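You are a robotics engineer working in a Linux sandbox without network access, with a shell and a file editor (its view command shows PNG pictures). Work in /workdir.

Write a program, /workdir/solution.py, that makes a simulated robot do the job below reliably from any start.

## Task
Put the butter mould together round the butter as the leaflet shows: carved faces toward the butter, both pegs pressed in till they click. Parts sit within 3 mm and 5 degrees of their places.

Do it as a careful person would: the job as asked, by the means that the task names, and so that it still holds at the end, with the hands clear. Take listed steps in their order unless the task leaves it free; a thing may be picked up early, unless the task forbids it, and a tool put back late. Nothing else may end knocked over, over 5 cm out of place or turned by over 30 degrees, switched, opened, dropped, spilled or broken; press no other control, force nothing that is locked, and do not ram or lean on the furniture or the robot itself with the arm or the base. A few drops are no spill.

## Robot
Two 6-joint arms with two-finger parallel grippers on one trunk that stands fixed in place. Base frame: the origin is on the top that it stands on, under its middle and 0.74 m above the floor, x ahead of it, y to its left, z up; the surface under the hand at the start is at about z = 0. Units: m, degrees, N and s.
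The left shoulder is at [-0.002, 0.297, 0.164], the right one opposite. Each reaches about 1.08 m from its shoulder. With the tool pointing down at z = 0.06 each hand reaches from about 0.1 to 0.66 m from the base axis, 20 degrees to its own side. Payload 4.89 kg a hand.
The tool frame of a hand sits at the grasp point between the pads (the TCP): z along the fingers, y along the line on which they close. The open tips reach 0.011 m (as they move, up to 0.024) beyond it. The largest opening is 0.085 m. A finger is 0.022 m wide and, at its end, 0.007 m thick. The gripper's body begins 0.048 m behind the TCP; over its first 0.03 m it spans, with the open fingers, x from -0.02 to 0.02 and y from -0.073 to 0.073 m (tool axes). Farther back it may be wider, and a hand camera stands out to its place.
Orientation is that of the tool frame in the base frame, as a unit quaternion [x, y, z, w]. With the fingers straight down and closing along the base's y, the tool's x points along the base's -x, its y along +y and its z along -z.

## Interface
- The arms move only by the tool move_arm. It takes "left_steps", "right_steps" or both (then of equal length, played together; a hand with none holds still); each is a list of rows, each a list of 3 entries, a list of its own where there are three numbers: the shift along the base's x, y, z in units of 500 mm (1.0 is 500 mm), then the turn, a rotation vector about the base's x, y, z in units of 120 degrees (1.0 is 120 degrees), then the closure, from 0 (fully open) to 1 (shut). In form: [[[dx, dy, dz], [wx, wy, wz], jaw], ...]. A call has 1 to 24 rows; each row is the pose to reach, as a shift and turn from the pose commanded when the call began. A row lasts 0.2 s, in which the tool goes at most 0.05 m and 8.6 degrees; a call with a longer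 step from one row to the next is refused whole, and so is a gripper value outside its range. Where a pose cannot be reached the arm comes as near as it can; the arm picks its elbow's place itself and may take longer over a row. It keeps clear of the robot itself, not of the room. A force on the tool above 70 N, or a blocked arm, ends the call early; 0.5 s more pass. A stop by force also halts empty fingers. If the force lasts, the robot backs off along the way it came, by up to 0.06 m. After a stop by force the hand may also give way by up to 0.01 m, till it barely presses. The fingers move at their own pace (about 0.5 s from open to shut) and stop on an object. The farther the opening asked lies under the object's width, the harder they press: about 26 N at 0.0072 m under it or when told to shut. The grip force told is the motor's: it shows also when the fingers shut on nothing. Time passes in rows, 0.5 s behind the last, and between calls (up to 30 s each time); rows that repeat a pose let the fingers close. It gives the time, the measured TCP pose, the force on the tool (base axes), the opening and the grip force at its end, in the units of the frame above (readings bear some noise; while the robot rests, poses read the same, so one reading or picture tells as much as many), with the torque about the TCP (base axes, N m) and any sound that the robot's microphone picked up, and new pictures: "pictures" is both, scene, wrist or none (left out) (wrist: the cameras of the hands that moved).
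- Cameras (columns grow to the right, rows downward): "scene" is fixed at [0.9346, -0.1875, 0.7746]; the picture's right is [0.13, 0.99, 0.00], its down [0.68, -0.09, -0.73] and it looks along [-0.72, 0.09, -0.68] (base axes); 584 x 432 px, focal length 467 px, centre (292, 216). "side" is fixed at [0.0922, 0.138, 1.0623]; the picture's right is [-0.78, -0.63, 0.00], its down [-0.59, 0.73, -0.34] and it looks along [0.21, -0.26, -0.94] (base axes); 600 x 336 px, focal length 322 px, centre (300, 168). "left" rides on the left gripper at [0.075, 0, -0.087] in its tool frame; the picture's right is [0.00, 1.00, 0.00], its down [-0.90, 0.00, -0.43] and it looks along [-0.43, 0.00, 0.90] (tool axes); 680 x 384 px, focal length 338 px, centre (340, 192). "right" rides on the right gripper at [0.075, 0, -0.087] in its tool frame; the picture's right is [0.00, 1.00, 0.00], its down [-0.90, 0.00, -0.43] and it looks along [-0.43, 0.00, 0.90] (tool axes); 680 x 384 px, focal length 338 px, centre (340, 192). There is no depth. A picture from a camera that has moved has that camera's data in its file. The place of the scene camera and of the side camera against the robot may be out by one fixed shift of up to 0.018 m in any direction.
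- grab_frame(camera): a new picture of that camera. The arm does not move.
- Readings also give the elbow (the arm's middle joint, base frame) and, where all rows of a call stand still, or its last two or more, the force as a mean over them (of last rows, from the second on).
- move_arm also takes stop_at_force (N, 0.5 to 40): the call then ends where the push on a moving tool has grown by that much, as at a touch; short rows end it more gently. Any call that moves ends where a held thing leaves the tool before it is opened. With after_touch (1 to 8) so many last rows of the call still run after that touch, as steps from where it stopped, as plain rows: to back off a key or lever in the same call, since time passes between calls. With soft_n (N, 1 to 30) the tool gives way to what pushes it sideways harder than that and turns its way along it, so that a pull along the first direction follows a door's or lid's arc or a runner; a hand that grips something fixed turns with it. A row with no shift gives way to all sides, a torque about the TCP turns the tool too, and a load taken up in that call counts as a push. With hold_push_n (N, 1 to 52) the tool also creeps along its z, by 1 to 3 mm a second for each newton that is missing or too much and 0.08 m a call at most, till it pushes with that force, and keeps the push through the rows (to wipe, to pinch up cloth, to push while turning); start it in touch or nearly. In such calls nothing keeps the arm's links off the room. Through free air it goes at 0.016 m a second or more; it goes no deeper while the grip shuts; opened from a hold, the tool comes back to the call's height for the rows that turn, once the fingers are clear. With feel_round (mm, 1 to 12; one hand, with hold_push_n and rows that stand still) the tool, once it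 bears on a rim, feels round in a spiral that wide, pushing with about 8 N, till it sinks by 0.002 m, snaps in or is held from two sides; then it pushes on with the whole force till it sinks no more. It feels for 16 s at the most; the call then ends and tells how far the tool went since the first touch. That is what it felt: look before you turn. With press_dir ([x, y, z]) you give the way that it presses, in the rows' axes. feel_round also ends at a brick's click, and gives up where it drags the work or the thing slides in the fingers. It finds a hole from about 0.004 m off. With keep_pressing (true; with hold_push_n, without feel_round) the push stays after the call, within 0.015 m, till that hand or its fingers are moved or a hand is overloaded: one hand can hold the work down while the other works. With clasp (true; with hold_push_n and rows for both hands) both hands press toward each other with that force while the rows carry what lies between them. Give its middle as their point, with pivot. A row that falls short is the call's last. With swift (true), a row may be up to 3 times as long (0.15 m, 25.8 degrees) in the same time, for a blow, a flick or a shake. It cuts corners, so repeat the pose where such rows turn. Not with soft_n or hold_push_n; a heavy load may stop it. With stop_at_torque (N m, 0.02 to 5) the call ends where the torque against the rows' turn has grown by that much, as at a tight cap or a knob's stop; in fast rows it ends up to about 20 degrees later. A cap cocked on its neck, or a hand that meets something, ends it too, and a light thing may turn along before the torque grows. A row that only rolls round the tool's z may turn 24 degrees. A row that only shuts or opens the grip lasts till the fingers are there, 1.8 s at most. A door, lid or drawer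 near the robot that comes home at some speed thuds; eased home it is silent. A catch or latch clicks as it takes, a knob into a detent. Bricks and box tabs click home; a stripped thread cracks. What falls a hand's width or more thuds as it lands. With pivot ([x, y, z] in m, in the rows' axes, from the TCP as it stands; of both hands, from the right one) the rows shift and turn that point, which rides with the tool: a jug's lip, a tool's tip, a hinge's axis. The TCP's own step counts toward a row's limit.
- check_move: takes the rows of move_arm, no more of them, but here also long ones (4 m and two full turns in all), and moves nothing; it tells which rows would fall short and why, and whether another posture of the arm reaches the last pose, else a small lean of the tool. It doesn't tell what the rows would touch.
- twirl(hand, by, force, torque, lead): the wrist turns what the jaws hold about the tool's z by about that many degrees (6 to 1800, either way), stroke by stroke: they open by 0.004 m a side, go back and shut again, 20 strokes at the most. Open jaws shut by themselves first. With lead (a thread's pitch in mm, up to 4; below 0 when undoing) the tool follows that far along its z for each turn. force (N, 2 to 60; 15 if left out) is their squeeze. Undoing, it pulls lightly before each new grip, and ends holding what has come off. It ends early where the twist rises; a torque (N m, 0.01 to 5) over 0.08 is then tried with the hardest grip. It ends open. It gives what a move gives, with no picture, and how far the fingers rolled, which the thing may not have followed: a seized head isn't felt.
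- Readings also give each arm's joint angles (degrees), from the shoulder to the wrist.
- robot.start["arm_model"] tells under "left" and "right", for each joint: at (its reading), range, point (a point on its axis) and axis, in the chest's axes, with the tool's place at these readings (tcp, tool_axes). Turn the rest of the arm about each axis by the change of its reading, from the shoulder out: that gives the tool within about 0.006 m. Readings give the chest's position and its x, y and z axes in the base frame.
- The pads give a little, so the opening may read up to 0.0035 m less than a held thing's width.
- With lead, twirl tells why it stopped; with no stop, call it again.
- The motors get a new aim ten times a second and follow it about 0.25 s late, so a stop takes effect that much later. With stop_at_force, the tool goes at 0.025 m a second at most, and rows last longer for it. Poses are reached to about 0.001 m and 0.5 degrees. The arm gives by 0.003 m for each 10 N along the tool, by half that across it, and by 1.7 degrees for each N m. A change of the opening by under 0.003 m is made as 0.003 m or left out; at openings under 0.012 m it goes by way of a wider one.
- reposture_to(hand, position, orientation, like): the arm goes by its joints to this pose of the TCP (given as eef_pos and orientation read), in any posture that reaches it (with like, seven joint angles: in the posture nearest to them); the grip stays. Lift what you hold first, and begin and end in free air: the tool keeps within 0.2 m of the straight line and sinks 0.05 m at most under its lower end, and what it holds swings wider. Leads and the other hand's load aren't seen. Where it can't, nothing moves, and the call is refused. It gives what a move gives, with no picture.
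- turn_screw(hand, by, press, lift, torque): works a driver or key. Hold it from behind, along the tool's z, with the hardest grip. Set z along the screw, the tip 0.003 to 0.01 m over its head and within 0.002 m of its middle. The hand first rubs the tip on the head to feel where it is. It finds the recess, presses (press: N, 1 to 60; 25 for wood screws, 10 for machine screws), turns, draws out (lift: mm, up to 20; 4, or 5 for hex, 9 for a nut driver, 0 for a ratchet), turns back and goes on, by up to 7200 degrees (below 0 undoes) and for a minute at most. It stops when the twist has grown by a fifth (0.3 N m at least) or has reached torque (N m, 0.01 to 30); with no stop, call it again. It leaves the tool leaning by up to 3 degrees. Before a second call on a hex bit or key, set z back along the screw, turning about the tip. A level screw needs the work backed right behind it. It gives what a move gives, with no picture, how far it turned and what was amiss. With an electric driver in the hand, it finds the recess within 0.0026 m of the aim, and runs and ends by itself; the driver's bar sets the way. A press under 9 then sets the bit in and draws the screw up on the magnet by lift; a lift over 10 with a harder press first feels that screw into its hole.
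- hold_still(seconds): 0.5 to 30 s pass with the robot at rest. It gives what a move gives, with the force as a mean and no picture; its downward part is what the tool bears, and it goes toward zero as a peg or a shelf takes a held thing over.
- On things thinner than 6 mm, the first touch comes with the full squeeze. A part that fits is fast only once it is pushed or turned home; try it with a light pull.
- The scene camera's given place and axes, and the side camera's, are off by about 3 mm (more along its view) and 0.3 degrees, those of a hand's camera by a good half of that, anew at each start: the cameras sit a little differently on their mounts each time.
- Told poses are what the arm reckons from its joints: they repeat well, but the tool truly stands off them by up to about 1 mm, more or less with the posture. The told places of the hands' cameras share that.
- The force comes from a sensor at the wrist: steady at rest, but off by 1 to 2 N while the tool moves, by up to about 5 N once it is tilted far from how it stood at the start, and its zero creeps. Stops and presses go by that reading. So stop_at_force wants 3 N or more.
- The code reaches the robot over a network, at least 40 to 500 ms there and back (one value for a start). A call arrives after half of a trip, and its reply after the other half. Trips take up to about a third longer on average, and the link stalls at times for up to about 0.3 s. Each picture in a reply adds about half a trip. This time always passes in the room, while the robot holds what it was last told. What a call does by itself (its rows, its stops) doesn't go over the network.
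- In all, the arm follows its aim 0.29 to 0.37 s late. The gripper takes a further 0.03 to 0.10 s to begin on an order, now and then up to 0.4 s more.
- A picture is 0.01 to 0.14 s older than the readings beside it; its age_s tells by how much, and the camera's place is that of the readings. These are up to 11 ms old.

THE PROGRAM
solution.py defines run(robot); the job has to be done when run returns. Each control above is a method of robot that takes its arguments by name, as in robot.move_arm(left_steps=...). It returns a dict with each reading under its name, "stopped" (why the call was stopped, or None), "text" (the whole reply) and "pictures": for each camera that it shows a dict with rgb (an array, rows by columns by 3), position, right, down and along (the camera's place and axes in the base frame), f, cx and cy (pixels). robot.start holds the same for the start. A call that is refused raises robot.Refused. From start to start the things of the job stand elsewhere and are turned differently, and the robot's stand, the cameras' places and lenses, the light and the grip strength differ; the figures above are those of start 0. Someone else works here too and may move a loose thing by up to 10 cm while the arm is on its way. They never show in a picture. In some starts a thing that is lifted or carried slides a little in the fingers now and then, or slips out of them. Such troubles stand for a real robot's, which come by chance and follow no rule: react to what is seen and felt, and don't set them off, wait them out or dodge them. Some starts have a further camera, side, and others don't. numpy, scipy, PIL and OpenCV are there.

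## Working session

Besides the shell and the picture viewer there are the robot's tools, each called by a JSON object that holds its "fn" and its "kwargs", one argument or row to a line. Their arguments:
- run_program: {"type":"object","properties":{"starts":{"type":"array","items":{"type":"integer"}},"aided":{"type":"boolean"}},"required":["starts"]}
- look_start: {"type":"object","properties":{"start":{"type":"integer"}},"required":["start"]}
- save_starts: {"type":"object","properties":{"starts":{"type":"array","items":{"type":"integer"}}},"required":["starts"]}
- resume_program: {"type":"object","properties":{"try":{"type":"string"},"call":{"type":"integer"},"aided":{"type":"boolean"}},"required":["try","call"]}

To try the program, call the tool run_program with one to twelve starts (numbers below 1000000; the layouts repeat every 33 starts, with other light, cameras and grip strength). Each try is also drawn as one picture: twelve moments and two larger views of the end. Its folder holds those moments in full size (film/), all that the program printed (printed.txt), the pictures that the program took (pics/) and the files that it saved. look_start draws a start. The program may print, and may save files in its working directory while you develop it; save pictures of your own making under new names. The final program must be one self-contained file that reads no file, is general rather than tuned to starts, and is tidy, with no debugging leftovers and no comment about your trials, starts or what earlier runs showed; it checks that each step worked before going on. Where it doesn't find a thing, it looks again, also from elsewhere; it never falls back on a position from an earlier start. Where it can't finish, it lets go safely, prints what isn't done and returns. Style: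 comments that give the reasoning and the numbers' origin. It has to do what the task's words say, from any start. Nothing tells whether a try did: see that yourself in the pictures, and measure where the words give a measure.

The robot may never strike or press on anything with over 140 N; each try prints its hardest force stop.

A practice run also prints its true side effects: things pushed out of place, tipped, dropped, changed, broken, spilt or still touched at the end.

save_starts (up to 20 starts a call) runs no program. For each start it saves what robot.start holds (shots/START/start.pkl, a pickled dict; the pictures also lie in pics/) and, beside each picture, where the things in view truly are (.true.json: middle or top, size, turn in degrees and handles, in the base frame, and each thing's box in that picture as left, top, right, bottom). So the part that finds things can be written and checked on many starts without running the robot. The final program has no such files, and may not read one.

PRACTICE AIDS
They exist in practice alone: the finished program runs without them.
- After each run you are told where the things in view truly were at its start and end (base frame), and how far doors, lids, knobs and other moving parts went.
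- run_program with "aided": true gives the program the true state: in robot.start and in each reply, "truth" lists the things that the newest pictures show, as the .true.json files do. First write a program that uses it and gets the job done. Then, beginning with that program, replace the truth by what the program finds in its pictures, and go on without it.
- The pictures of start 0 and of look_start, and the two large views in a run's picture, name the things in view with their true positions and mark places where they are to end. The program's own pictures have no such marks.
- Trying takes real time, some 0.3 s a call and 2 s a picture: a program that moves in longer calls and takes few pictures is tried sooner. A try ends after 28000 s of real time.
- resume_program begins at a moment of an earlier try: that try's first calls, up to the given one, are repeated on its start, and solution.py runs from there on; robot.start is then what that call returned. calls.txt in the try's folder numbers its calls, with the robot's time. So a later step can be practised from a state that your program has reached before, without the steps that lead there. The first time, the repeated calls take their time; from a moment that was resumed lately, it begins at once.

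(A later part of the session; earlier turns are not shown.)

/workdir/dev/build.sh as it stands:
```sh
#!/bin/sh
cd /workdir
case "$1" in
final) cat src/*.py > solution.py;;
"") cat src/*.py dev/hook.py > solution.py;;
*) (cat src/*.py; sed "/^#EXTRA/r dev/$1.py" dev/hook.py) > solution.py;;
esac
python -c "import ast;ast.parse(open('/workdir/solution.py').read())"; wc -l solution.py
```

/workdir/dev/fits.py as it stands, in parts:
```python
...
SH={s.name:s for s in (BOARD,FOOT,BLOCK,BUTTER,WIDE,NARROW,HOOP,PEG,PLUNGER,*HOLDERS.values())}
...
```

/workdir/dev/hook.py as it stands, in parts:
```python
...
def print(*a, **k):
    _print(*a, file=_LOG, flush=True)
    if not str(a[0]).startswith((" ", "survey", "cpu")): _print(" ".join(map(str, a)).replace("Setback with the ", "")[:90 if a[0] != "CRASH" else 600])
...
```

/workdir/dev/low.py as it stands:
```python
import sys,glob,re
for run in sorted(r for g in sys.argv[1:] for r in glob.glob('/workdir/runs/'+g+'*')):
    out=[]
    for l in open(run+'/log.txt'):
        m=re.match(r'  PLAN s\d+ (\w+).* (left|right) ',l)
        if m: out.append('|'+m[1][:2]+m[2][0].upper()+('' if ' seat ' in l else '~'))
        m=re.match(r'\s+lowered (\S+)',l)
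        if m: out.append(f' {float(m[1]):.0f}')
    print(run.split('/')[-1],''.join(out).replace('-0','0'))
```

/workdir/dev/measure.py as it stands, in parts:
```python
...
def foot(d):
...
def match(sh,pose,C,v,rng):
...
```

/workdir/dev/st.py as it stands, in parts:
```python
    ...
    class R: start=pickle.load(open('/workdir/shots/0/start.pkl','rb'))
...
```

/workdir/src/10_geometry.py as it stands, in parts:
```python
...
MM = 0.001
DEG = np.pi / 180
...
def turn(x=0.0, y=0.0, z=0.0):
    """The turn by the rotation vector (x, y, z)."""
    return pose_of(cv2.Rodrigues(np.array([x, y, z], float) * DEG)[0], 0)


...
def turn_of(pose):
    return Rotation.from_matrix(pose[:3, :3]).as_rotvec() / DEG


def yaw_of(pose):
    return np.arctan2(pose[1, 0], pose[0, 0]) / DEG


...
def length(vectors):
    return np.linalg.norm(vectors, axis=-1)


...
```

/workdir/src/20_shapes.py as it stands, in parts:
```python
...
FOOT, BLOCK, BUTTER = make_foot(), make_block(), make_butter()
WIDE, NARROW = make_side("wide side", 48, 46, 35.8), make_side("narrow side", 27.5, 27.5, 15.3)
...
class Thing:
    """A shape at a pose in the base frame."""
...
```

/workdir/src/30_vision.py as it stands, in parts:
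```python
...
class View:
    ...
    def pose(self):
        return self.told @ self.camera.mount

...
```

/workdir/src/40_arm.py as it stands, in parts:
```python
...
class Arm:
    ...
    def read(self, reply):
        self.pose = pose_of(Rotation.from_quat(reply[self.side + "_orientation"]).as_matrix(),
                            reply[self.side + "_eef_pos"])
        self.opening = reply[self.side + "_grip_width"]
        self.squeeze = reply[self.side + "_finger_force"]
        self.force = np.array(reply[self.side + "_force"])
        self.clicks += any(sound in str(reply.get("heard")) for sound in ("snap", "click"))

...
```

{"fn": "run_program", "kwargs": {
  "starts": [73,74,75,76,77,78,79,80,81,82,83,84],
  "aided": true
}}

```text
start 73: the program ran to its end; ended at 980 s after 431 calls; force stops 0; side effects: none; picture: runs/026_start73/film.png
truly, at the start (base frame, m): carved rosette block middle [0.171, -0.239, 0.027], turned -70.0 degrees; cold butter pat middle [0.275, -0.449, 0.035], turned 117.0 degrees; wide mould side middle [0.448, 0.065, 0.057], turned -90.0 degrees; wide mould side middle [0.363, 0.125, 0.057], turned -90.0 degrees; narrow mould side middle [0.448, -0.315, 0.057], turned -90.0 degrees; narrow mould side middle [0.448, -0.415, 0.057], turned -90.0 degrees; mould hoop middle [0.203, 0.147, 0.02], turned 105.0 degrees; butter plunger middle [0.232, -0.061, 0.044], turned 169.0 degrees; locking peg middle [0.34, -0.315, 0.064], turned -90.0 degrees; locking peg middle [0.34, -0.415, 0.064], turned -90.0 degrees; butter mould leaflet middle [0.625, 0.101, 0.133], turned -93.0 degrees; folded green t-shirt middle [0.595, -0.62, 0.031], turned 91.0 degrees; folded blue t-shirt middle [0.585, -0.624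, 0.01], turned 89.0 degrees; yellow t-shirt middle [0.608, -0.295, 0.032], its own corners (two of the hem, then the upper outer ends) [[0.547, -0.298, 0.002], [0.601, -0.292, 0.001], [0.642, -0.396, 0.001], [0.558, -0.217, 0.001]], the middle of its top edge [0.691, -0.304, 0.003], 19% lying open; butter mould foot middle [0.35, -0.135, 0.027], turned -90.0 degrees; blue dairy board middle [0.32, -0.135, 0.018], turned -90.0 degrees
truly, at the end (base frame, m): carved rosette block middle [0.351, -0.135, 0.039], turned -90.0 degrees; cold butter pat middle [0.35, -0.135, 0.077], turned 90.0 degrees; wide mould side middle [0.387, -0.134, 0.075], turned -90.0 degrees; wide mould side middle [0.315, -0.135, 0.075], turned 90.0 degrees; narrow mould side middle [0.351, -0.089, 0.075], turned 0.0 degrees; narrow mould side middle [0.351, -0.181, 0.075], turned -180.0 degrees; mould hoop middle [0.351, -0.134, 0.098], turned -90.0 degrees; butter plunger middle [0.352, -0.134, 0.131], turned 90.0 degrees; locking peg middle [0.35, -0.213, 0.076], turned -73.0 degrees; locking peg middle [0.35, -0.057, 0.076], turned -48.0 degrees
The mould is put together.

start 74: the program ran to its end; ended at 915 s after 441 calls; force stops 0; side effects: none; picture: runs/026_start74/film.png
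truly, at the start (base frame, m): carved rosette block middle [0.187, -0.205, 0.027], turned -95.0 degrees; cold butter pat middle [0.255, -0.355, 0.035], turned 122.0 degrees; wide mould side middle [0.448, 0.065, 0.057], turned -90.0 degrees; wide mould side middle [0.363, 0.125, 0.057], turned -90.0 degrees; narrow mould side middle [0.448, -0.315, 0.057], turned -90.0 degrees; narrow mould side middle [0.448, -0.415, 0.057], turned -90.0 degrees; mould hoop middle [0.212, 0.129, 0.02], turned -140.0 degrees; butter plunger middle [0.229, -0.057, 0.044], turned -137.0 degrees; locking peg middle [0.34, -0.315, 0.064], turned -90.0 degrees; locking peg middle [0.34, -0.415, 0.064], turned -90.0 degrees; butter mould leaflet middle [0.608, 0.143, 0.133], turned -92.0 degrees; butter mould foot middle [0.35, -0.135, 0.027], turned -90.0 degrees; blue dairy board middle [0.32, -0.135, 0.018], turned -90.0 degrees; yellow t-shirt middle [0.608, -0.295, 0.032], its own corners (two of the hem, then the upper outer ends) [[0.547, -0.298, 0.002], [0.601, -0.293, 0.001], [0.642, -0.396, 0.001], [0.558, -0.217, 0.001]], the middle of its top edge [0.691, -0.304, 0.003], 19% lying open; folded green t-shirt middle [0.595, -0.62, 0.031], turned 91.0 degrees; folded blue t-shirt middle [0.585, -0.624, 0.01], turned 89.0 degrees
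truly, at the end (base frame, m): carved rosette block middle [0.35, -0.136, 0.039], turned -90.0 degrees; cold butter pat middle [0.35, -0.135, 0.077], turned 90.0 degrees; wide mould side middle [0.314, -0.135, 0.075], turned 90.0 degrees; wide mould side middle [0.386, -0.135, 0.075], turned -90.0 degrees; narrow mould side middle [0.35, -0.181, 0.075], turned 180.0 degrees; narrow mould side middle [0.351, -0.089, 0.075], turned 0.0 degrees; mould hoop middle [0.35, -0.135, 0.098], turned 90.0 degrees; butter plunger middle [0.349, -0.135, 0.131], turned -90.0 degrees; locking peg middle [0.35, -0.057, 0.076], turned -21.0 degrees; locking peg middle [0.35, -0.213, 0.076], turned -21.0 degrees
narrow side: stopped in row 3 (right hand): the held thing left the tool; the commanded po
The mould is put together.

start 75: the program ran to its end; ended at 860 s after 451 calls; force stops 0; side effects: none; picture: runs/026_start75/film.png
truly, at the start (base frame, m): carved rosette block middle [0.149, -0.216, 0.025], turned -165.0 degrees; cold butter pat middle [0.256, -0.325, 0.035], turned -109.0 degrees; wide mould side middle [0.448, 0.065, 0.057], turned -90.0 degrees; wide mould side middle [0.363, 0.125, 0.057], turned -90.0 degrees; narrow mould side middle [0.448, -0.315, 0.057], turned -90.0 degrees; narrow mould side middle [0.448, -0.415, 0.057], turned -90.0 degrees; mould hoop middle [0.235, 0.095, 0.02], turned -90.0 degrees; butter plunger middle [0.219, -0.059, 0.044], turned -112.0 degrees; locking peg middle [0.34, -0.315, 0.064], turned -90.0 degrees; locking peg middle [0.34, -0.415, 0.064], turned -90.0 degrees; butter mould foot middle [0.35, -0.135, 0.027], turned -90.0 degrees; butter mould leaflet middle [0.611, 0.162, 0.133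], turned -94.0 degrees; folded green t-shirt middle [0.595, -0.62, 0.031], turned 91.0 degrees; blue dairy board middle [0.32, -0.135, 0.018], turned -90.0 degrees; folded blue t-shirt middle [0.585, -0.624, 0.01], turned 89.0 degrees; yellow t-shirt middle [0.608, -0.295, 0.032], its own corners (two of the hem, then the upper outer ends) [[0.547, -0.298, 0.002], [0.601, -0.293, 0.001], [0.642, -0.396, 0.001], [0.558, -0.217, 0.001]], the middle of its top edge [0.691, -0.304, 0.003], 19% lying open
truly, at the end (base frame, m): carved rosette block middle [0.35, -0.135, 0.039], turned -90.0 degrees; cold butter pat middle [0.351, -0.136, 0.077], turned -91.0 degrees; wide mould side middle [0.387, -0.136, 0.075], turned -90.0 degrees; wide mould side middle [0.314, -0.135, 0.075], turned 90.0 degrees; narrow mould side middle [0.351, -0.09, 0.075], turned 0.0 degrees; narrow mould side middle [0.35, -0.182, 0.075], turned 180.0 degrees; mould hoop middle [0.351, -0.136, 0.098], turned 90.0 degrees; butter plunger middle [0.351, -0.135, 0.131], turned -90.0 degrees; locking peg middle [0.35, -0.213, 0.076], turned -86.0 degrees; locking peg middle [0.35, -0.057, 0.076], turned 28.0 degrees
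narrow side: stopped in row 12 (right hand): the held thing left the tool; the commanded p
The mould is put together.

start 76: the program ran to its end; ended at 944 s after 448 calls; force stops 0; side effects: none; picture: runs/026_start76/film.png
truly, at the start (base frame, m): carved rosette block middle [0.228, -0.25, 0.027], turned -147.0 degrees; cold butter pat middle [0.184, -0.34, 0.035], turned -173.0 degrees; wide mould side middle [0.448, 0.065, 0.057], turned -90.0 degrees; wide mould side middle [0.363, 0.125, 0.057], turned -90.0 degrees; narrow mould side middle [0.448, -0.315, 0.057], turned -90.0 degrees; narrow mould side middle [0.448, -0.415, 0.057], turned -90.0 degrees; mould hoop middle [0.183, 0.131, 0.02], turned -73.0 degrees; butter plunger middle [0.207, -0.151, 0.044], turned -106.0 degrees; locking peg middle [0.34, -0.315, 0.064], turned -90.0 degrees; locking peg middle [0.34, -0.415, 0.064], turned -90.0 degrees; butter mould leaflet middle [0.616, 0.078, 0.133], turned -87.0 degrees; folded green t-shirt middle [0.595, -0.62, 0.031], turned 91.0 degrees; folded blue t-shirt middle [0.585, -0.624, 0.01], turned 89.0 degrees; butter mould foot middle [0.35, -0.135, 0.027], turned -90.0 degrees
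truly, at the end (base frame, m): carved rosette block middle [0.351, -0.136, 0.039], turned -90.0 degrees; cold butter pat middle [0.351, -0.135, 0.077], turned 90.0 degrees; wide mould side middle [0.387, -0.135, 0.075], turned -90.0 degrees; wide mould side middle [0.315, -0.135, 0.075], turned 90.0 degrees; narrow mould side middle [0.351, -0.09, 0.075], turned -1.0 degrees; narrow mould side middle [0.351, -0.181, 0.075], turned -180.0 degrees; mould hoop middle [0.351, -0.135, 0.098], turned 90.0 degrees; butter plunger middle [0.351, -0.135, 0.131], turned -90.0 degrees; locking peg middle [0.35, -0.213, 0.076], turned -53.0 degrees; locking peg middle [0.35, -0.057, 0.076], turned -23.0 degrees
The mould is put together.

start 77: the program ran to its end; ended at 890 s after 469 calls; force stops 0; side effects: none; picture: runs/026_start77/film.png
truly, at the start (base frame, m): carved rosette block middle [0.184, -0.164, 0.027], turned -146.0 degrees; cold butter pat middle [0.176, -0.349, 0.035], turned -152.0 degrees; wide mould side middle [0.448, 0.065, 0.057], turned -90.0 degrees; wide mould side middle [0.363, 0.125, 0.057], turned -90.0 degrees; narrow mould side middle [0.448, -0.315, 0.057], turned -90.0 degrees; narrow mould side middle [0.448, -0.415, 0.057], turned -90.0 degrees; mould hoop middle [0.225, 0.103, 0.02], turned 16.0 degrees; butter plunger middle [0.2, -0.061, 0.044], turned -127.0 degrees; locking peg middle [0.34, -0.315, 0.064], turned -90.0 degrees; locking peg middle [0.34, -0.415, 0.064], turned -90.0 degrees; butter mould leaflet middle [0.626, 0.079, 0.133], turned -95.0 degrees; folded green t-shirt middle [0.595, -0.62, 0.031], turned 91.0 degrees; folded blue t-shirt middle [0.585, -0.624, 0.01], turned 89.0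 degrees; butter mould foot middle [0.35, -0.135, 0.027], turned -90.0 degrees
truly, at the end (base frame, m): carved rosette block middle [0.35, -0.136, 0.039], turned -90.0 degrees; cold butter pat middle [0.351, -0.136, 0.077], turned -90.0 degrees; wide mould side middle [0.314, -0.136, 0.075], turned 90.0 degrees; wide mould side middle [0.387, -0.135, 0.075], turned -90.0 degrees; narrow mould side middle [0.35, -0.181, 0.075], turned 180.0 degrees; narrow mould side middle [0.35, -0.089, 0.075], turned 0.0 degrees; mould hoop middle [0.351, -0.135, 0.098], turned -90.0 degrees; butter plunger middle [0.351, -0.135, 0.131], turned -90.0 degrees; locking peg middle [0.35, -0.057, 0.076], turned -61.0 degrees; locking peg middle [0.35, -0.213, 0.076], turned -101.0 degrees
The mould is put together.

start 78: the program ran to its end; ended at 896 s after 418 calls; force stops 0; side effects: none; picture: runs/026_start78/film.png
truly, at the start (base frame, m): carved rosette block middle [0.217, -0.324, 0.027], turned -166.0 degrees; cold butter pat middle [0.278, -0.441, 0.035], turned -175.0 degrees; wide mould side middle [0.448, 0.065, 0.057], turned -90.0 degrees; wide mould side middle [0.363, 0.125, 0.057], turned -90.0 degrees; narrow mould side middle [0.448, -0.315, 0.057], turned -90.0 degrees; narrow mould side middle [0.448, -0.415, 0.057], turned -90.0 degrees; mould hoop middle [0.201, 0.104, 0.02], turned 37.0 degrees; butter plunger middle [0.21, -0.13, 0.044], turned -111.0 degrees; locking peg middle [0.34, -0.315, 0.064], turned -90.0 degrees; locking peg middle [0.34, -0.415, 0.064], turned -90.0 degrees; butter mould leaflet middle [0.605, 0.077, 0.133], turned -92.0 degrees; butter mould foot middle [0.35, -0.135, 0.027], turned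 -90.0 degrees; yellow t-shirt middle [0.608, -0.295, 0.032], its own corners (two of the hem, then the upper outer ends) [[0.547, -0.298, 0.002], [0.601, -0.292, 0.001], [0.642, -0.396, 0.001], [0.558, -0.217, 0.001]], the middle of its top edge [0.691, -0.304, 0.003], 19% lying open; blue dairy board middle [0.32, -0.135, 0.018], turned -90.0 degrees; folded green t-shirt middle [0.595, -0.62, 0.031], turned 91.0 degrees; folded blue t-shirt middle [0.585, -0.624, 0.01], turned 89.0 degrees
truly, at the end (base frame, m): carved rosette block middle [0.35, -0.135, 0.039], turned 90.0 degrees; cold butter pat middle [0.351, -0.134, 0.077], turned -90.0 degrees; wide mould side middle [0.387, -0.134, 0.075], turned -90.0 degrees; wide mould side middle [0.315, -0.135, 0.075], turned 90.0 degrees; narrow mould side middle [0.351, -0.089, 0.075], turned 0.0 degrees; narrow mould side middle [0.351, -0.182, 0.075], turned -180.0 degrees; mould hoop middle [0.351, -0.135, 0.098], turned -90.0 degrees; butter plunger middle [0.351, -0.135, 0.131], turned -90.0 degrees; locking peg middle [0.35, -0.213, 0.076], turned -110.0 degrees; locking peg middle [0.35, -0.057, 0.076], turned 39.0 degrees
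The mould is put together.

start 79: the program ran to its end; ended at 807 s after 447 calls; force stops 0; side effects: none; picture: runs/026_start79/film.png
truly, at the start (base frame, m): carved rosette block middle [0.171, -0.163, 0.027], turned 178.0 degrees; cold butter pat middle [0.23, -0.272, 0.035], turned 125.0 degrees; wide mould side middle [0.448, 0.065, 0.057], turned -90.0 degrees; wide mould side middle [0.363, 0.125, 0.057], turned -90.0 degrees; narrow mould side middle [0.448, -0.315, 0.057], turned -90.0 degrees; narrow mould side middle [0.448, -0.415, 0.057], turned -90.0 degrees; mould hoop middle [0.194, 0.11, 0.02], turned 151.0 degrees; butter plunger middle [0.21, -0.085, 0.044], turned -90.0 degrees; locking peg middle [0.34, -0.315, 0.064], turned -90.0 degrees; locking peg middle [0.34, -0.415, 0.064], turned -90.0 degrees; butter mould leaflet middle [0.613, 0.056, 0.133], turned -94.0 degrees; folded green t-shirt middle [0.595, -0.62, 0.031], turned 91.0 degrees; folded blue t-shirt middle [0.585, -0.624, 0.01], turned 89.0 degrees; yellow t-shirt middle [0.608, -0.295, 0.032], its own corners (two of the hem, then the upper outer ends) [[0.547, -0.298, 0.002], [0.601, -0.292, 0.001], [0.642, -0.396, 0.001], [0.558, -0.217, 0.001]], the middle of its top edge [0.691, -0.304, 0.003], 19% lying open; butter mould foot middle [0.35, -0.135, 0.027], turned -90.0 degrees; blue dairy board middle [0.32, -0.135, 0.018], turned -90.0 degrees
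truly, at the end (base frame, m): carved rosette block middle [0.35, -0.135, 0.039], turned 90.0 degrees; cold butter pat middle [0.35, -0.136, 0.077], turned 90.0 degrees; wide mould side middle [0.386, -0.135, 0.075], turned -90.0 degrees; wide mould side middle [0.314, -0.135, 0.075], turned 90.0 degrees; narrow mould side middle [0.35, -0.089, 0.075], turned 0.0 degrees; narrow mould side middle [0.35, -0.181, 0.075], turned 180.0 degrees; mould hoop middle [0.35, -0.135, 0.098], turned 90.0 degrees; butter plunger middle [0.351, -0.135, 0.131], turned -90.0 degrees; locking peg middle [0.35, -0.213, 0.076], turned -85.0 degrees; locking peg middle [0.35, -0.057, 0.076], turned -17.0 degrees
The mould is put together.

start 80: the program ran to its end; ended at 897 s after 484 calls; force stops 0; side effects: none; picture: runs/026_start80/film.png
truly, at the start (base frame, m): carved rosette block middle [0.197, -0.177, 0.027], turned 159.0 degrees; cold butter pat middle [0.231, -0.33, 0.035], turned 28.0 degrees; wide mould side middle [0.448, 0.065, 0.057], turned -90.0 degrees; wide mould side middle [0.363, 0.125, 0.057], turned -90.0 degrees; narrow mould side middle [0.448, -0.315, 0.057], turned -90.0 degrees; narrow mould side middle [0.448, -0.415, 0.057], turned -90.0 degrees; mould hoop middle [0.211, 0.124, 0.02], turned 88.0 degrees; butter plunger middle [0.21, -0.085, 0.044], turned -90.0 degrees; locking peg middle [0.34, -0.315, 0.064], turned -90.0 degrees; locking peg middle [0.34, -0.415, 0.064], turned -90.0 degrees; butter mould leaflet middle [0.625, 0.061, 0.133], turned -88.0 degrees; folded green t-shirt middle [0.595, -0.62, 0.031], turned 91.0 degrees; yellow t-shirt middle [0.608, -0.295, 0.032], its own corners (two of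 the hem, then the upper outer ends) [[0.547, -0.298, 0.002], [0.601, -0.292, 0.001], [0.642, -0.396, 0.001], [0.558, -0.217, 0.001]], the middle of its top edge [0.691, -0.304, 0.003], 19% lying open; folded blue t-shirt middle [0.585, -0.624, 0.01], turned 89.0 degrees; butter mould foot middle [0.35, -0.135, 0.027], turned -90.0 degrees; blue dairy board middle [0.32, -0.135, 0.018], turned -90.0 degrees
truly, at the end (base frame, m): carved rosette block middle [0.351, -0.135, 0.039], turned 90.0 degrees; cold butter pat middle [0.35, -0.134, 0.077], turned 90.0 degrees; wide mould side middle [0.387, -0.135, 0.075], turned -90.0 degrees; wide mould side middle [0.315, -0.135, 0.075], turned 90.0 degrees; narrow mould side middle [0.351, -0.089, 0.075], turned 0.0 degrees; narrow mould side middle [0.351, -0.182, 0.075], turned 180.0 degrees; mould hoop middle [0.351, -0.135, 0.098], turned -90.0 degrees; butter plunger middle [0.351, -0.135, 0.131], turned -90.0 degrees; locking peg middle [0.35, -0.213, 0.076], turned -109.0 degrees; locking peg middle [0.35, -0.057, 0.076], turned -31.0 degrees
butter: stopped in row 14 (left hand): the held thing left the tool; the commanded pose is
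hoop: stopped in row 10 (right hand): the held thing left the tool; the commanded pose is 
The mould is put together.

start 81: the program ran to its end; ended at 819 s after 424 calls; force stops 0; side effects: none; picture: runs/026_start81/film.png
truly, at the start (base frame, m): carved rosette block middle [0.21, -0.215, 0.027], turned -90.0 degrees; cold butter pat middle [0.216, -0.319, 0.035], turned -90.0 degrees; wide mould side middle [0.448, 0.065, 0.057], turned -90.0 degrees; wide mould side middle [0.363, 0.125, 0.057], turned -90.0 degrees; narrow mould side middle [0.448, -0.315, 0.057], turned -90.0 degrees; narrow mould side middle [0.448, -0.415, 0.057], turned -90.0 degrees; mould hoop middle [0.185, 0.127, 0.02], turned 112.0 degrees; butter plunger middle [0.162, -0.058, 0.044], turned -73.0 degrees; locking peg middle [0.34, -0.315, 0.064], turned -90.0 degrees; locking peg middle [0.34, -0.415, 0.064], turned -90.0 degrees; butter mould leaflet middle [0.613, 0.018, 0.133], turned -87.0 degrees; butter mould foot middle [0.35, -0.135, 0.027], turned -90.0 degrees; blue dairy board middle [0.32, -0.135, 0.018], turned -90.0 degrees; yellow t-shirt middle [0.608, -0.295, 0.032], its own corners (two of the hem, then the upper outer ends) [[0.547, -0.298, 0.002], [0.601, -0.293, 0.001], [0.642, -0.396, 0.001], [0.558, -0.217, 0.001]], the middle of its top edge [0.691, -0.304, 0.003], 19% lying open; folded green t-shirt middle [0.595, -0.62, 0.031], turned 91.0 degrees; folded blue t-shirt middle [0.585, -0.624, 0.01], turned 89.0 degrees
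truly, at the end (base frame, m): carved rosette block middle [0.35, -0.135, 0.039], turned -90.0 degrees; cold butter pat middle [0.351, -0.136, 0.077], turned -90.0 degrees; wide mould side middle [0.386, -0.135, 0.075], turned -90.0 degrees; wide mould side middle [0.314, -0.135, 0.075], turned 90.0 degrees; narrow mould side middle [0.351, -0.089, 0.075], turned 0.0 degrees; narrow mould side middle [0.35, -0.18, 0.075], turned 180.0 degrees; mould hoop middle [0.351, -0.134, 0.098], turned -90.0 degrees; butter plunger middle [0.351, -0.134, 0.131], turned -90.0 degrees; locking peg middle [0.35, -0.213, 0.076], turned -101.0 degrees; locking peg middle [0.35, -0.057, 0.076], turned 9.0 degrees
The mould is put together.

start 82: the program ran to its end; ended at 974 s after 433 calls; force stops 0; side effects: none; picture: runs/026_start82/film.png
truly, at the start (base frame, m): carved rosette block middle [0.154, -0.121, 0.026], turned -161.0 degrees; cold butter pat middle [0.224, -0.228, 0.035], turned -3.0 degrees; wide mould side middle [0.448, 0.115, 0.057], turned -90.0 degrees; wide mould side middle [0.363, 0.175, 0.057], turned -90.0 degrees; narrow mould side middle [0.448, -0.265, 0.057], turned -90.0 degrees; narrow mould side middle [0.448, -0.365, 0.057], turned -90.0 degrees; mould hoop middle [0.155, 0.158, 0.019], turned -109.0 degrees; butter plunger middle [0.179, -0.014, 0.044], turned -10.0 degrees; locking peg middle [0.34, -0.265, 0.064], turned -90.0 degrees; locking peg middle [0.34, -0.365, 0.064], turned -90.0 degrees; butter mould leaflet middle [0.62, 0.193, 0.133], turned -86.0 degrees; folded green t-shirt middle [0.595, -0.57, 0.031], turned 91.0 degrees; yellow t-shirt middle [0.608, -0.245, 0.032], its own corners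 (two of the hem, then the upper outer ends) [[0.547, -0.248, 0.002], [0.601, -0.242, 0.001], [0.642, -0.346, 0.001], [0.558, -0.167, 0.001]], the middle of its top edge [0.691, -0.254, 0.003], 19% lying open; folded blue t-shirt middle [0.585, -0.574, 0.01], turned 89.0 degrees; butter mould foot middle [0.35, -0.085, 0.027], turned -90.0 degrees
truly, at the end (base frame, m): carved rosette block middle [0.35, -0.085, 0.039], turned 90.0 degrees; cold butter pat middle [0.35, -0.085, 0.077], turned -90.0 degrees; wide mould side middle [0.386, -0.085, 0.075], turned -90.0 degrees; wide mould side middle [0.314, -0.085, 0.075], turned 90.0 degrees; narrow mould side middle [0.351, -0.039, 0.075], turned 0.0 degrees; narrow mould side middle [0.349, -0.131, 0.075], turned -180.0 degrees; mould hoop middle [0.35, -0.084, 0.098], turned 90.0 degrees; butter plunger middle [0.35, -0.084, 0.131], turned -90.0 degrees; locking peg middle [0.35, -0.163, 0.076], turned -126.0 degrees; locking peg middle [0.35, -0.007, 0.076], turned -40.0 degrees; folded green t-shirt middle [0.595, -0.57, 0.031], turned 91.0 degrees; folded blue t-shirt middle [0.585, -0.574, 0.01], turned 89.0 degrees
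rosette block: the rosette block is not where it was seen
The mould is put together.

start 83: the program ran to its end; ended at 823 s after 425 calls; force stops 0; side effects: none; picture: runs/026_start83/film.png
truly, at the start (base frame, m): carved rosette block middle [0.169, -0.184, 0.027], turned -23.0 degrees; cold butter pat middle [0.244, -0.308, 0.035], turned 38.0 degrees; wide mould side middle [0.448, 0.065, 0.057], turned -90.0 degrees; wide mould side middle [0.363, 0.125, 0.057], turned -90.0 degrees; narrow mould side middle [0.448, -0.315, 0.057], turned -90.0 degrees; narrow mould side middle [0.448, -0.415, 0.057], turned -90.0 degrees; mould hoop middle [0.203, 0.1, 0.02], turned -66.0 degrees; butter plunger middle [0.237, -0.088, 0.044], turned -171.0 degrees; locking peg middle [0.34, -0.315, 0.064], turned -90.0 degrees; locking peg middle [0.34, -0.415, 0.064], turned -90.0 degrees; butter mould leaflet middle [0.641, 0.06, 0.133], turned -90.0 degrees; folded green t-shirt middle [0.595, -0.62, 0.031], turned 91.0 degrees; folded blue t-shirt middle [0.585, -0.624, 0.01], turned 89.0 degrees; butter mould foot middle [0.35, -0.135, 0.027], turned -90.0 degrees; yellow t-shirt middle [0.608, -0.295, 0.032], its own corners (two of the hem, then the upper outer ends) [[0.547, -0.298, 0.002], [0.601, -0.293, 0.001], [0.642, -0.396, 0.001], [0.558, -0.217, 0.001]], the middle of its top edge [0.691, -0.304, 0.003], 19% lying open; blue dairy board middle [0.32, -0.135, 0.018], turned -90.0 degrees
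truly, at the end (base frame, m): cold butter pat middle [0.349, -0.136, 0.077], turned 90.0 degrees; wide mould side middle [0.386, -0.135, 0.075], turned -90.0 degrees; wide mould side middle [0.314, -0.136, 0.075], turned 90.0 degrees; narrow mould side middle [0.35, -0.089, 0.075], turned 0.0 degrees; narrow mould side middle [0.35, -0.181, 0.075], turned 180.0 degrees; mould hoop middle [0.351, -0.135, 0.098], turned 90.0 degrees; butter plunger middle [0.35, -0.135, 0.131], turned 90.0 degrees; locking peg middle [0.35, -0.213, 0.076], turned -104.0 degrees; locking peg middle [0.35, -0.057, 0.076], turned -30.0 degrees
The mould is put together.

start 84: the program ran to its end; ended at 1170 s after 612 calls; force stops 0; side effects: none; picture: runs/026_start84/film.png
truly, at the start (base frame, m): carved rosette block middle [0.18, -0.177, 0.027], turned 155.0 degrees; cold butter pat middle [0.19, -0.276, 0.035], turned -76.0 degrees; wide mould side middle [0.448, 0.065, 0.057], turned -90.0 degrees; wide mould side middle [0.363, 0.125, 0.057], turned -90.0 degrees; narrow mould side middle [0.448, -0.315, 0.057], turned -90.0 degrees; narrow mould side middle [0.448, -0.415, 0.057], turned -90.0 degrees; mould hoop middle [0.197, 0.134, 0.02], turned -134.0 degrees; butter plunger middle [0.235, -0.061, 0.044], turned 167.0 degrees; locking peg middle [0.34, -0.315, 0.064], turned -90.0 degrees; locking peg middle [0.34, -0.415, 0.064], turned -90.0 degrees; butter mould leaflet middle [0.615, 0.084, 0.133], turned -89.0 degrees; folded green t-shirt middle [0.595, -0.62, 0.031], turned 91.0 degrees; folded blue t-shirt middle [0.585, -0.624, 0.01], turned 89.0 degrees; yellow t-shirt middle [0.608, -0.295, 0.032], its own corners (two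 of the hem, then the upper outer ends) [[0.547, -0.298, 0.002], [0.601, -0.292, 0.001], [0.642, -0.396, 0.001], [0.558, -0.217, 0.001]], the middle of its top edge [0.691, -0.304, 0.003], 19% lying open; butter mould foot middle [0.35, -0.135, 0.027], turned -90.0 degrees; blue dairy board middle [0.32, -0.135, 0.018], turned -90.0 degrees
truly, at the end (base frame, m): carved rosette block middle [0.35, -0.135, 0.039], turned 90.0 degrees; cold butter pat middle [0.349, -0.135, 0.077], turned -90.0 degrees; wide mould side middle [0.387, -0.135, 0.075], turned -90.0 degrees; wide mould side middle [0.314, -0.135, 0.075], turned 90.0 degrees; narrow mould side middle [0.35, -0.089, 0.075], turned 0.0 degrees; narrow mould side middle [0.35, -0.181, 0.075], turned -180.0 degrees; mould hoop middle [0.351, -0.135, 0.098], turned 90.0 degrees; butter plunger middle [0.351, -0.135, 0.131], turned 90.0 degrees; locking peg middle [0.35, -0.213, 0.076], turned -112.0 degrees; locking peg middle [0.35, -0.057, 0.076], turned 10.0 degrees
wide side: stopped in row 24 (left hand): the held thing left the tool; the commanded pose
narrow side: stopped in row 9 (right hand): the held thing left the tool; the commanded po
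hoop: stopped in row 9 (right hand): the held thing left the tool; the commanded pose is n
The mould is put together.
```

```bash
cd /workdir; python dev/low.py 026 | cut -c1-220; grep -h "rosette" runs/026_start83/log.txt | cut -c1-120; dev/build.sh final; cp solution.py /workdir/dev/final_v1.py; grep -n -i "truth\|start [0-9]\|trial\|debug\|open(" solution.py
```

```text
026_start73 |roL 3|buR 0|wiL 9 0|wiL 1|naR 1|naR 1|hoR 0|peR 0|peR 2|plL 0
026_start74 |roL 0|buL 0|wiL 0|wiR 0|naR|naR 0|naR 0|hoR -1|peR 0|peR 0|plL 0
026_start75 |roL 1|buL 0|wiL 0|wiL 10 1|naR 0|naR|naR 0|hoR 0|peR 0|peR 0|plL 0
026_start76 |roL 0|buL 0|wiL 0|wiL 10 10 5 14 0|naR 0|naR 1|hoR -1|peR 1|peR 1|plL 0
026_start77 |roL 0|buL 0|wiL 10 10 9 11 0|wiR 9 10 1|naR 0|naR 0|hoR -1|peR 1|peR 1|plL 0
026_start78 |roL 3|buR 1|wiL 0|wiL 0|naR -1|naR 0|hoR -1|peR 1|peR 1|plL 0
026_start79 |roL 0|buL 1|wiL 8 9 0|wiL 10 9 1|naR 0|naR 0|hoR 0|peR 0|peR 1|plL 0
026_start80 |roL 0|buL|buL 1|wiL 0|wiL 9 0|naR 0|naR 0|hoR|hoR 0|peR 1|peR 1|plL 0
026_start81 |roL 0|buL 0|wiL 0|wiL 0|naR 90 1|naR 0|hoR -1|peR 1|peR 1|plL 0
026_start82 |roL|roL 0|buL 0|wiL 0|wiL 0|naR 0|naR 1|hoL 0|peR 0|peR 2|plR 0
026_start83 |roL 0|buL 0|wiL 10 10 1|wiL 1|naR 0|naR 0|hoR 0|peR 1|peR 1|plL 0
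026_start84 |roL 2|buL 1|wiL 0|wiL|wiR~ 0|wiR 0|naR 0|naR|naR~ 0|naR~ 0|naR 0|hoR|hoR -1|peR 1|peR 1|plL 0
  PLAN s0 rosette block left cost 3.9 w55/73 tip [ 0.  0. 17.] lean 0>0  seat cpu2 t 79.9
       track rosette block v10-10 e0.90 c0.99 n72 moved [-0.9 -0.5 -0.2] [ 0.3 -0.3 -0.3]
       track rosette block v10-11 e0.90 c0.98 n144 moved [ 0.   0.1 -0. ] [-0.4  0.2 -0.1]
       track rosette block v12-12 e0.80 c0.91 n72 moved [ 0.5 -0.  -0.5] [-0.4  0.2 -0.1]
       measure rosette block v13-13 e0.83 c0.69 n54 moved [ 0.5  0.1 -0.1] [-0.1  0.1 -0. ]
       measure rosette block v14-14 e0.84 c0.68 n54 moved [-0.3  0.3 -0. ] [-0.1  0.2 -0. ]
       confirm rosette block v15-16 e0.90 c0.89 n93 moved [0.5 0.1 0.1] [-0.1 -0.   0.1]
       confirm rosette block v22-23 e0.77 c0.74 n38 moved [0.5 0.  0.2] [ 1.7 -0.9 -0.3]
1974 solution.py
1868:        # The tips start 8 mm over its head, closed across the mould to keep clear of the narrow side.
```

View /workdir/runs/026_start84/film.png

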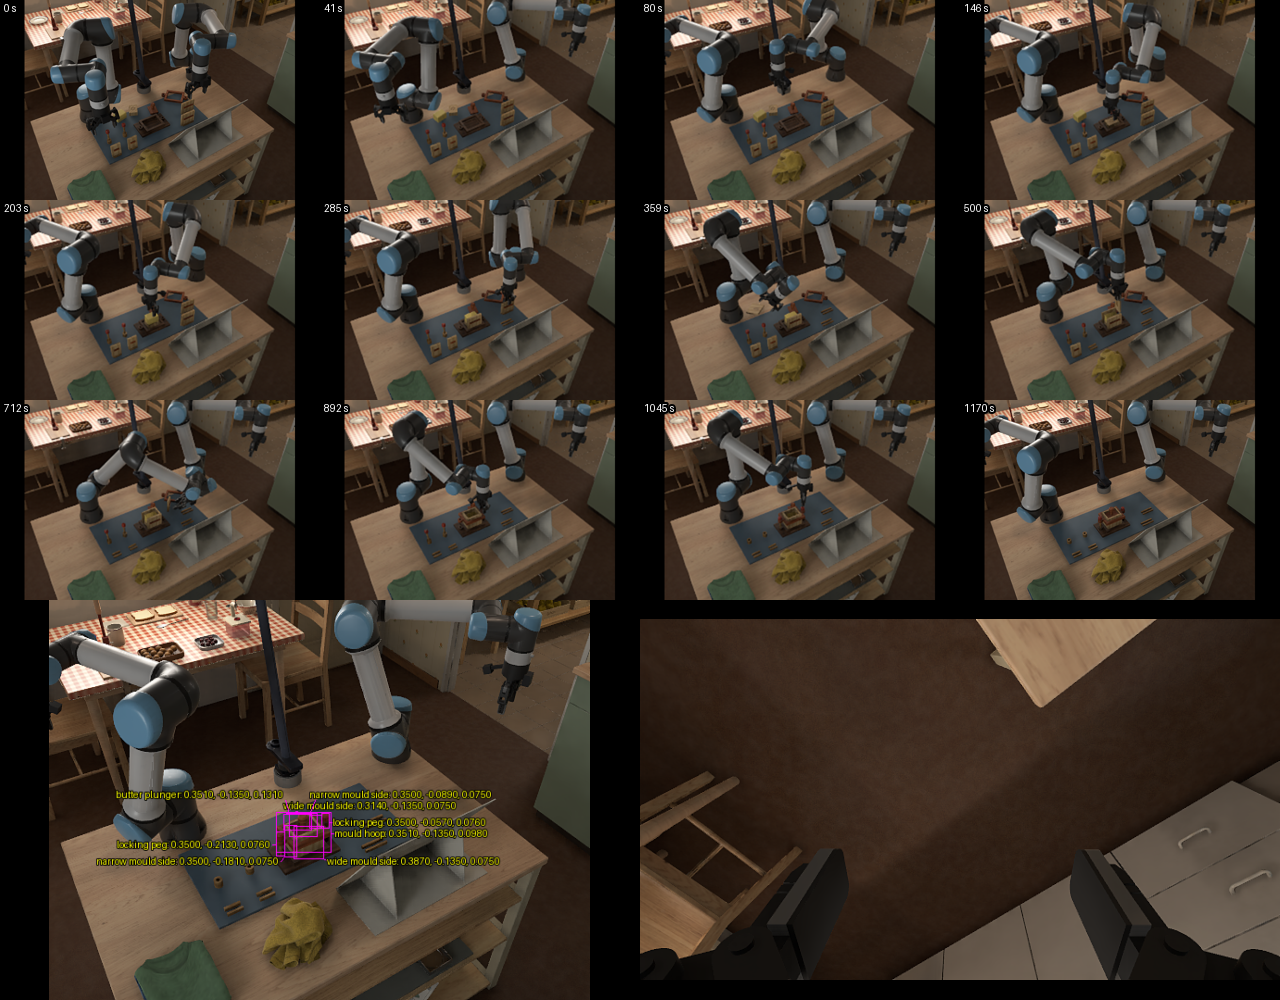

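```bash
cd /workdir && cat > dev/wide.py <<'E'
exec(open('/workdir/dev/st.py').read())
import re
for run in sorted(glob.glob('/workdir/runs/'+sys.argv[1]+'*')):
    S=pickle.load(open(run+'/shots.pkl','rb')); F=pickle.load(open(run+'/fits.pkl','rb'))
    last=None
    for l in open(run+'/log.txt'):
        m=re.match(r'\s+measure (.*) v(\d+)',l)
        if m: last=(m[1],int(m[2]))
        m=re.match(r'\s+lowered (\S+) (.*\])',l)
        if m and last and last[0]=='wide side':
            k=last[1]; f=[f for f in F if f[0]=='measure' and f[4]==[k]][0]; g=[f for f in F if f[0]=='align' and f[4]==[k]]
            if not g: continue
            side=Thing(WIDE,f[3]); foot=Thing(FOOT,g[0][3]); T=S[k]['truth']; R=S[k]['tR']
            ts=min((t for t in T if t['name']=='wide mould side'),key=lambda t:length(side.middle-t['centre'])); tf=[t for t in T if 'foot' in t['name']]
            es=(side.middle-ts['centre'])/MM; ef=(foot.middle-tf[0]['centre'])/MM if tf else np.full(3,np.nan)
            out=side.pose[:3,1]
            print(run[-2:],S[k]['side'][0],k,f'{float(m[1]):5.1f}',f'side along {es@R[:,0]:5.1f} out {es@out:5.1f} z {es[2]:5.1f} | foot along {ef@R[:,0]:5.1f} out {ef@out:5.1f} | rel {(es-ef)@R[:,0]:5.1f} {(es-ef)@out:5.1f} | tilt',turn_of(turn(z=-yaw_of(side.pose))@side.pose)[:2],f'yaw {yaw_of(side.pose):.1f} {yaw_of(foot.pose):.1f} toollean {np.arcsin(R[2,0])/DEG:.1f}',m[2])
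    del S
print(ts)
E
timeout 550 python dev/wide.py 026
```

```text
73 l 28   8.7 side along   0.5 out  -0.0 z  -0.2 | foot along  -0.4 out  -0.1 | rel   0.9   0.1 | tilt [-0.3 -0.1] yaw -89.9 -90.0 toollean 0.1 [-0.2  0.7 -0.7]
73 l 30  -0.1 side along   0.5 out   0.1 z   0.2 | foot along  -0.4 out  -0.0 | rel   0.9   0.1 | tilt [-0.4 -0.3] yaw -90.1 -90.0 toollean -0.1 [-0.5  2.   3.6]
73 l 37   0.6 side along   0.3 out   0.7 z   0.5 | foot along  -0.6 out  -0.1 | rel   0.9   0.7 | tilt [-0. -0.] yaw 89.9 -89.7 toollean 0.3 [-0.5 -0.3 -0.2]
74 l 28  -0.2 side along   0.1 out  -0.2 z   0.3 | foot along   0.1 out  -0.4 | rel   0.0   0.1 | tilt [ 0.  -0.1] yaw 90.3 90.0 toollean 0.2 [0.6 1.8 4.8]
74 r 35  -0.1 side along   0.6 out  -1.3 z  -0.3 | foot along   0.5 out  -1.3 | rel   0.1  -0.1 | tilt [-0.2  0. ] yaw -90.1 90.2 toollean 0.2 [ 0.9 -0.4  0.7]
75 l 28   0.3 side along   1.0 out   0.2 z   0.2 | foot along  -0.1 out   0.9 | rel   1.1  -0.7 | tilt [-0.5 -0.5] yaw -90.1 -90.0 toollean 0.5 [-0.5  0.   1.7]
75 l 35   9.5 side along   1.0 out  -1.2 z   0.2 | foot along   0.4 out  -0.9 | rel   0.5  -0.3 | tilt [-0.2 -0.6] yaw 89.7 -89.8 toollean 0.1 [-0.3  0.1  1.2]
75 l 37   0.8 side along   1.2 out  -0.2 z   0.0 | foot along   0.2 out  -0.7 | rel   1.0   0.5 | tilt [-0.1 -0.4] yaw 90.1 -89.9 toollean -0.1 [-0.1  0.2  1.5]
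76 l 28   0.3 side along   0.4 out   0.3 z  -0.4 | foot along  -0.5 out   0.3 | rel   0.9  -0.0 | tilt [-0.3  0.1] yaw -89.8 -89.9 toollean 0.2 [-0.3 -0.2  0.8]
76 l 35   9.6 side along   0.3 out   0.1 z   0.4 | foot along  -1.2 out  -0.4 | rel   1.5   0.5 | tilt [0.1 0.1] yaw 90.5 -89.7 toollean -0.1 [ 0.1 -0.1  0.7]
76 l 37   9.9 side along  -0.1 out  -0.1 z  -0.2 | foot along  -1.0 out   0.2 | rel   0.9  -0.3 | tilt [-0.   0.1] yaw 90.1 -89.9 toollean -0.2 [0.7 0.2 0. ]
76 l 39   4.8 side along   0.1 out  -0.2 z   0.7 | foot along  -1.0 out  -0.2 | rel   1.1  -0.0 | tilt [-0.4 -0. ] yaw 90.3 -89.8 toollean 0.3 [ 0.  -0.7  0.8]
76 l 41  14.4 side along  -0.2 out  -0.3 z   0.0 | foot along  -1.0 out   0.0 | rel   0.8  -0.3 | tilt [-0.5 -0.1] yaw 89.8 -89.8 toollean 0.4 [ 0.2 -0.3  0.3]
76 l 43   0.4 side along   0.5 out   0.1 z   0.4 | foot along  -1.1 out  -0.0 | rel   1.5   0.2 | tilt [-0.1 -0.5] yaw 90.1 -89.8 toollean 0.5 [ 0.4 -0.7  0.8]
77 l 28  10.5 side along   0.2 out  -0.4 z   1.0 | foot along  -0.7 out  -0.1 | rel   0.9  -0.4 | tilt [-0.2 -0.2] yaw 90.2 90.1 toollean 0.1 [0.  0.5 0.2]
77 l 30  10.0 side along   0.8 out  -0.2 z   1.1 | foot along  -0.6 out  -0.0 | rel   1.5  -0.2 | tilt [-0.3  0.4] yaw 90.2 90.2 toollean -0.1 [-0.3  0.4  0.2]
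77 l 32   9.2 side along   0.0 out   0.4 z   1.0 | foot along  -0.6 out  -0.0 | rel   0.7   0.4 | tilt [-0.2  0.4] yaw 89.6 90.2 toollean -0.3 [-0.1 -0.1 -0.2]
77 l 34  10.7 side along   0.5 out  -0.6 z   0.6 | foot along  -0.5 out  -0.3 | rel   1.0  -0.3 | tilt [0.2 0.3] yaw 89.7 90.1 toollean -0.1 [0.2 0.9 0.5]
77 l 36   0.5 side along  -0.3 out  -0.6 z  -0.1 | foot along  -0.4 out  -0.3 | rel   0.2  -0.3 | tilt [0.2 0.5] yaw 90.2 90.3 toollean -0.1 [-0.9 -0.2  0.9]
77 r 43   9.2 side along  -0.2 out  -0.1 z   0.2 | foot along  -0.8 out   0.7 | rel   0.6  -0.8 | tilt [ 0.4 -0.1] yaw -89.6 89.9 toollean -0.3 [0.5 0.1 1.4]
77 r 45   9.6 side along   0.1 out   0.2 z  -0.2 | foot along  -0.7 out   0.9 | rel   0.8  -0.7 | tilt [ 0.3 -0.2] yaw -90.2 89.8 toollean -0.3 [1.4 0.  0.2]
77 r 47   1.1 side along   0.7 out   0.4 z   0.0 | foot along  -0.7 out   0.7 | rel   1.4  -0.4 | tilt [-0.3  1.3] yaw -89.7 89.9 toollean -0.4 [-0.1  0.4  0. ]
78 l 28   0.5 side along   0.2 out   0.4 z   0.1 | foot along  -0.6 out   0.8 | rel   0.8  -0.4 | tilt [0.3 0.1] yaw -90.7 -90.3 toollean -0.2 [-0.2 -0.2  0.5]
78 l 35   0.5 side along   0.1 out  -0.2 z   0.4 | foot along  -0.7 out  -0.6 | rel   0.8   0.4 | tilt [ 0.1 -0.3] yaw 89.8 -90.1 toollean 0.2 [-0.3 -0.2  0.7]
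79 l 28   8.4 side along   0.4 out  -0.4 z   0.0 | foot along  -0.6 out   0.0 | rel   1.0  -0.4 | tilt [-0.1 -0.1] yaw -90.4 -90.2 toollean -0.0 [ 0.6  0.1 -0.7]
79 l 30   9.2 side along   0.3 out   0.4 z   0.5 | foot along  -0.8 out   0.0 | rel   1.1   0.3 | tilt [0.2 0.3] yaw -90.0 -90.2 toollean -0.1 [0.5 0.6 0.6]
79 l 32   0.5 side along   0.2 out   0.1 z  -0.0 | foot along  -0.7 out  -0.3 | rel   0.9   0.3 | tilt [ 0.  -0.9] yaw -90.1 -90.3 toollean -0.1 [0.5 0.3 1. ]
79 l 39   9.5 side along   0.2 out  -0.0 z  -0.1 | foot along  -0.5 out   0.5 | rel   0.7  -0.5 | tilt [-0.1 -0.6] yaw 90.1 -90.0 toollean -0.2 [ 0.5  0.5 -0.8]
79 l 41   9.4 side along  -0.1 out   0.1 z   0.3 | foot along  -0.7 out   0.4 | rel   0.6  -0.2 | tilt [0.3 0. ] yaw 89.6 -90.0 toollean -0.6 [0.3 0.8 0.1]
79 l 43   1.2 side along   0.8 out   0.1 z   0.3 | foot along  -0.6 out   0.3 | rel   1.4  -0.2 | tilt [-0.6  1. ] yaw 90.1 -89.9 toollean -0.7 [0.3 0.  1.2]
80 l 35   0.4 side along   0.4 out  -0.4 z   0.7 | foot along  -0.3 out   0.0 | rel   0.7  -0.4 | tilt [-0.5  0.1] yaw -90.1 -90.1 toollean -0.1 [-0.7  0.   0.6]
80 l 42   8.9 side along  -0.7 out   0.0 z   0.6 | foot along  -0.7 out  -0.1 | rel   0.1   0.2 | tilt [0.2 0.3] yaw 90.3 -89.8 toollean 0.1 [-0.3  0.2 -0.6]
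80 l 44   0.1 side along   0.1 out  -0.2 z   0.3 | foot along  -0.6 out   0.0 | rel   0.7  -0.2 | tilt [0.1 0. ] yaw 90.3 -89.7 toollean 0.5 [-0.1  0.1  0.6]
81 l 28  -0.2 side along   0.3 out  -0.1 z   0.0 | foot along   0.5 out   0.2 | rel  -0.2  -0.3 | tilt [0.3 0.1] yaw -90.3 -90.0 toollean 0.0 [ 0.1 -0.2  0.8]
81 l 35   0.0 side along   0.9 out  -0.3 z  -0.2 | foot along   0.6 out  -0.1 | rel   0.2  -0.2 | tilt [0.3 0.5] yaw 90.3 -89.9 toollean -0.7 [1.4 0.3 0.7]
82 l 34   0.4 side along   0.1 out   0.3 z   0.1 | foot along   0.1 out   0.0 | rel  -0.0   0.3 | tilt [0.  0.2] yaw -89.9 -90.2 toollean 0.2 [-0.1  1.2  1.3]
82 l 41  -0.1 side along   0.0 out   0.1 z  -0.3 | foot along  -0.3 out   0.3 | rel   0.4  -0.2 | tilt [-0.  -0.2] yaw 90.1 -90.2 toollean 0.4 [0.2 0.3 1. ]
83 l 28   9.8 side along   0.3 out  -0.4 z   0.5 | foot along  -0.7 out  -0.4 | rel   1.0   0.0 | tilt [ 0.4 -0.1] yaw -90.6 -90.2 toollean 0.0 [0.3 0.4 0.9]
83 l 30  10.0 side along   0.7 out  -0.4 z   0.8 | foot along  -0.9 out  -0.7 | rel   1.6   0.3 | tilt [ 0.4 -0.8] yaw -90.1 -90.4 toollean 0.0 [ 0.8  0.5 -0.9]
83 l 32   0.9 side along   0.4 out  -0.7 z   0.8 | foot along  -0.6 out  -0.8 | rel   1.0   0.1 | tilt [ 0.1 -0.2] yaw -90.2 -90.5 toollean 0.2 [-0.2  0.   0.4]
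83 l 39   1.1 side along   0.5 out  -0.0 z   0.8 | foot along  -0.6 out   0.5 | rel   1.1  -0.5 | tilt [ 0.1 -0.3] yaw 89.9 -89.9 toollean 0.0 [0.7 0.8 1.4]
84 l 28  -0.1 side along  -0.1 out   0.4 z  -0.3 | foot along   0.1 out   0.1 | rel  -0.2   0.3 | tilt [-0.5 -0. ] yaw -89.6 -90.3 toollean -0.1 [ 0.9 -0.6  1.5]
84 r 49   0.4 side along   0.5 out  -0.8 z  -0.4 | foot along   0.3 out  -0.8 | rel   0.1   0.1 | tilt [ 0.  -0.1] yaw 89.7 -90.1 toollean 0.4 [0.3 0.  0.8]
{'name': 'wide mould side', 'centre': [0.305, -0.135, 0.093], 'size': [0.096, 0.016, 0.09], 'yaw': 90.0, 'tilt': 0, 'foot_top_z': [0.048, 0.138]}
```

```bash
cd /workdir && cat > dev/bias.py <<'E'
exec(open('/workdir/dev/st.py').read())
import re
D={}
for run in sorted(r for a in sys.argv[1:] for r in glob.glob('/workdir/runs/'+a+'*')):
    S=pickle.load(open(run+'/shots.pkl','rb')); F=pickle.load(open(run+'/fits.pkl','rb'))
    last=None
    for l in open(run+'/log.txt'):
        m=re.match(r'\s+measure (.*) v(\d+)',l)
        if m: last=(m[1],int(m[2]))
        m=re.match(r'\s+lowered (\S+) (.*\])',l)
        if m and last:
            name,k=last; f=[f for f in F if f[0]=='measure' and f[4]==[k]][0]; g=[f for f in F if f[0]=='align' and f[4]==[k]]
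            if not g: continue
            part=Thing(SH[name],f[3]); foot=Thing(FOOT,g[0][3]); T=S[k]['truth']; R=S[k]['tR']
            if R[2,2]>-.95: continue
            ts=min((t for t in T if NAMES.get(t['name']) is SH[name]),key=lambda t:length(part.middle-t['centre']),default=None); tf=[t for t in T if 'foot' in t['name']]
            if not ts or not tf: continue
            es=(part.middle-ts['centre'])/MM; ef=(foot.middle-tf[0]['centre'])/MM
            D.setdefault(name,{}).setdefault(run,[]).append([es@R[:,0],ef@R[:,0],(es-ef)@R[:,0],(es-ef)@R[:,1],es[2],float(m[1])>3.5])
    del S
np.set_printoptions(precision=2)
for n,d in D.items():
    a=np.array([np.mean(x,0) for x in d.values()]); print(f'{n:14}',len(a),'part/foot/relx/rely/z/blocked',a.mean(0),a.std(0))
E
timeout 550 python dev/bias.py 026 025 024
```

```text
rosette block  24 part/foot/relx/rely/z/blocked [-0.02 -0.06  0.04 -0.17 -0.44  0.02] [0.56 0.51 0.29 0.29 0.7  0.1 ]
butter         24 part/foot/relx/rely/z/blocked [ 0.21 -0.08  0.3   0.03 -0.06  0.  ] [0.66 0.53 0.43 0.28 0.43 0.  ]
wide side      22 part/foot/relx/rely/z/blocked [ 0.15 -0.32  0.47 -0.    0.24  0.23] [0.38 0.41 0.45 0.39 0.43 0.28]
narrow side    23 part/foot/relx/rely/z/blocked [0.15 0.01 0.14 0.14 0.1  0.01] [0.69 0.66 0.46 0.42 0.34 0.07]
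hoop           21 part/foot/relx/rely/z/blocked [ 0.19  0.21 -0.03  0.38 -0.12  0.  ] [0.58 0.77 0.39 0.53 0.69 0.  ]
plunger        18 part/foot/relx/rely/z/blocked [-0.13 -0.3   0.17 -0.39 -0.51  0.  ] [0.65 0.79 0.64 0.55 0.74 0.  ]
peg            19 part/foot/relx/rely/z/blocked [ 0.39 -0.24  0.64  0.1   0.92  0.  ] [0.62 0.84 0.57 0.49 0.55 0.  ]
```

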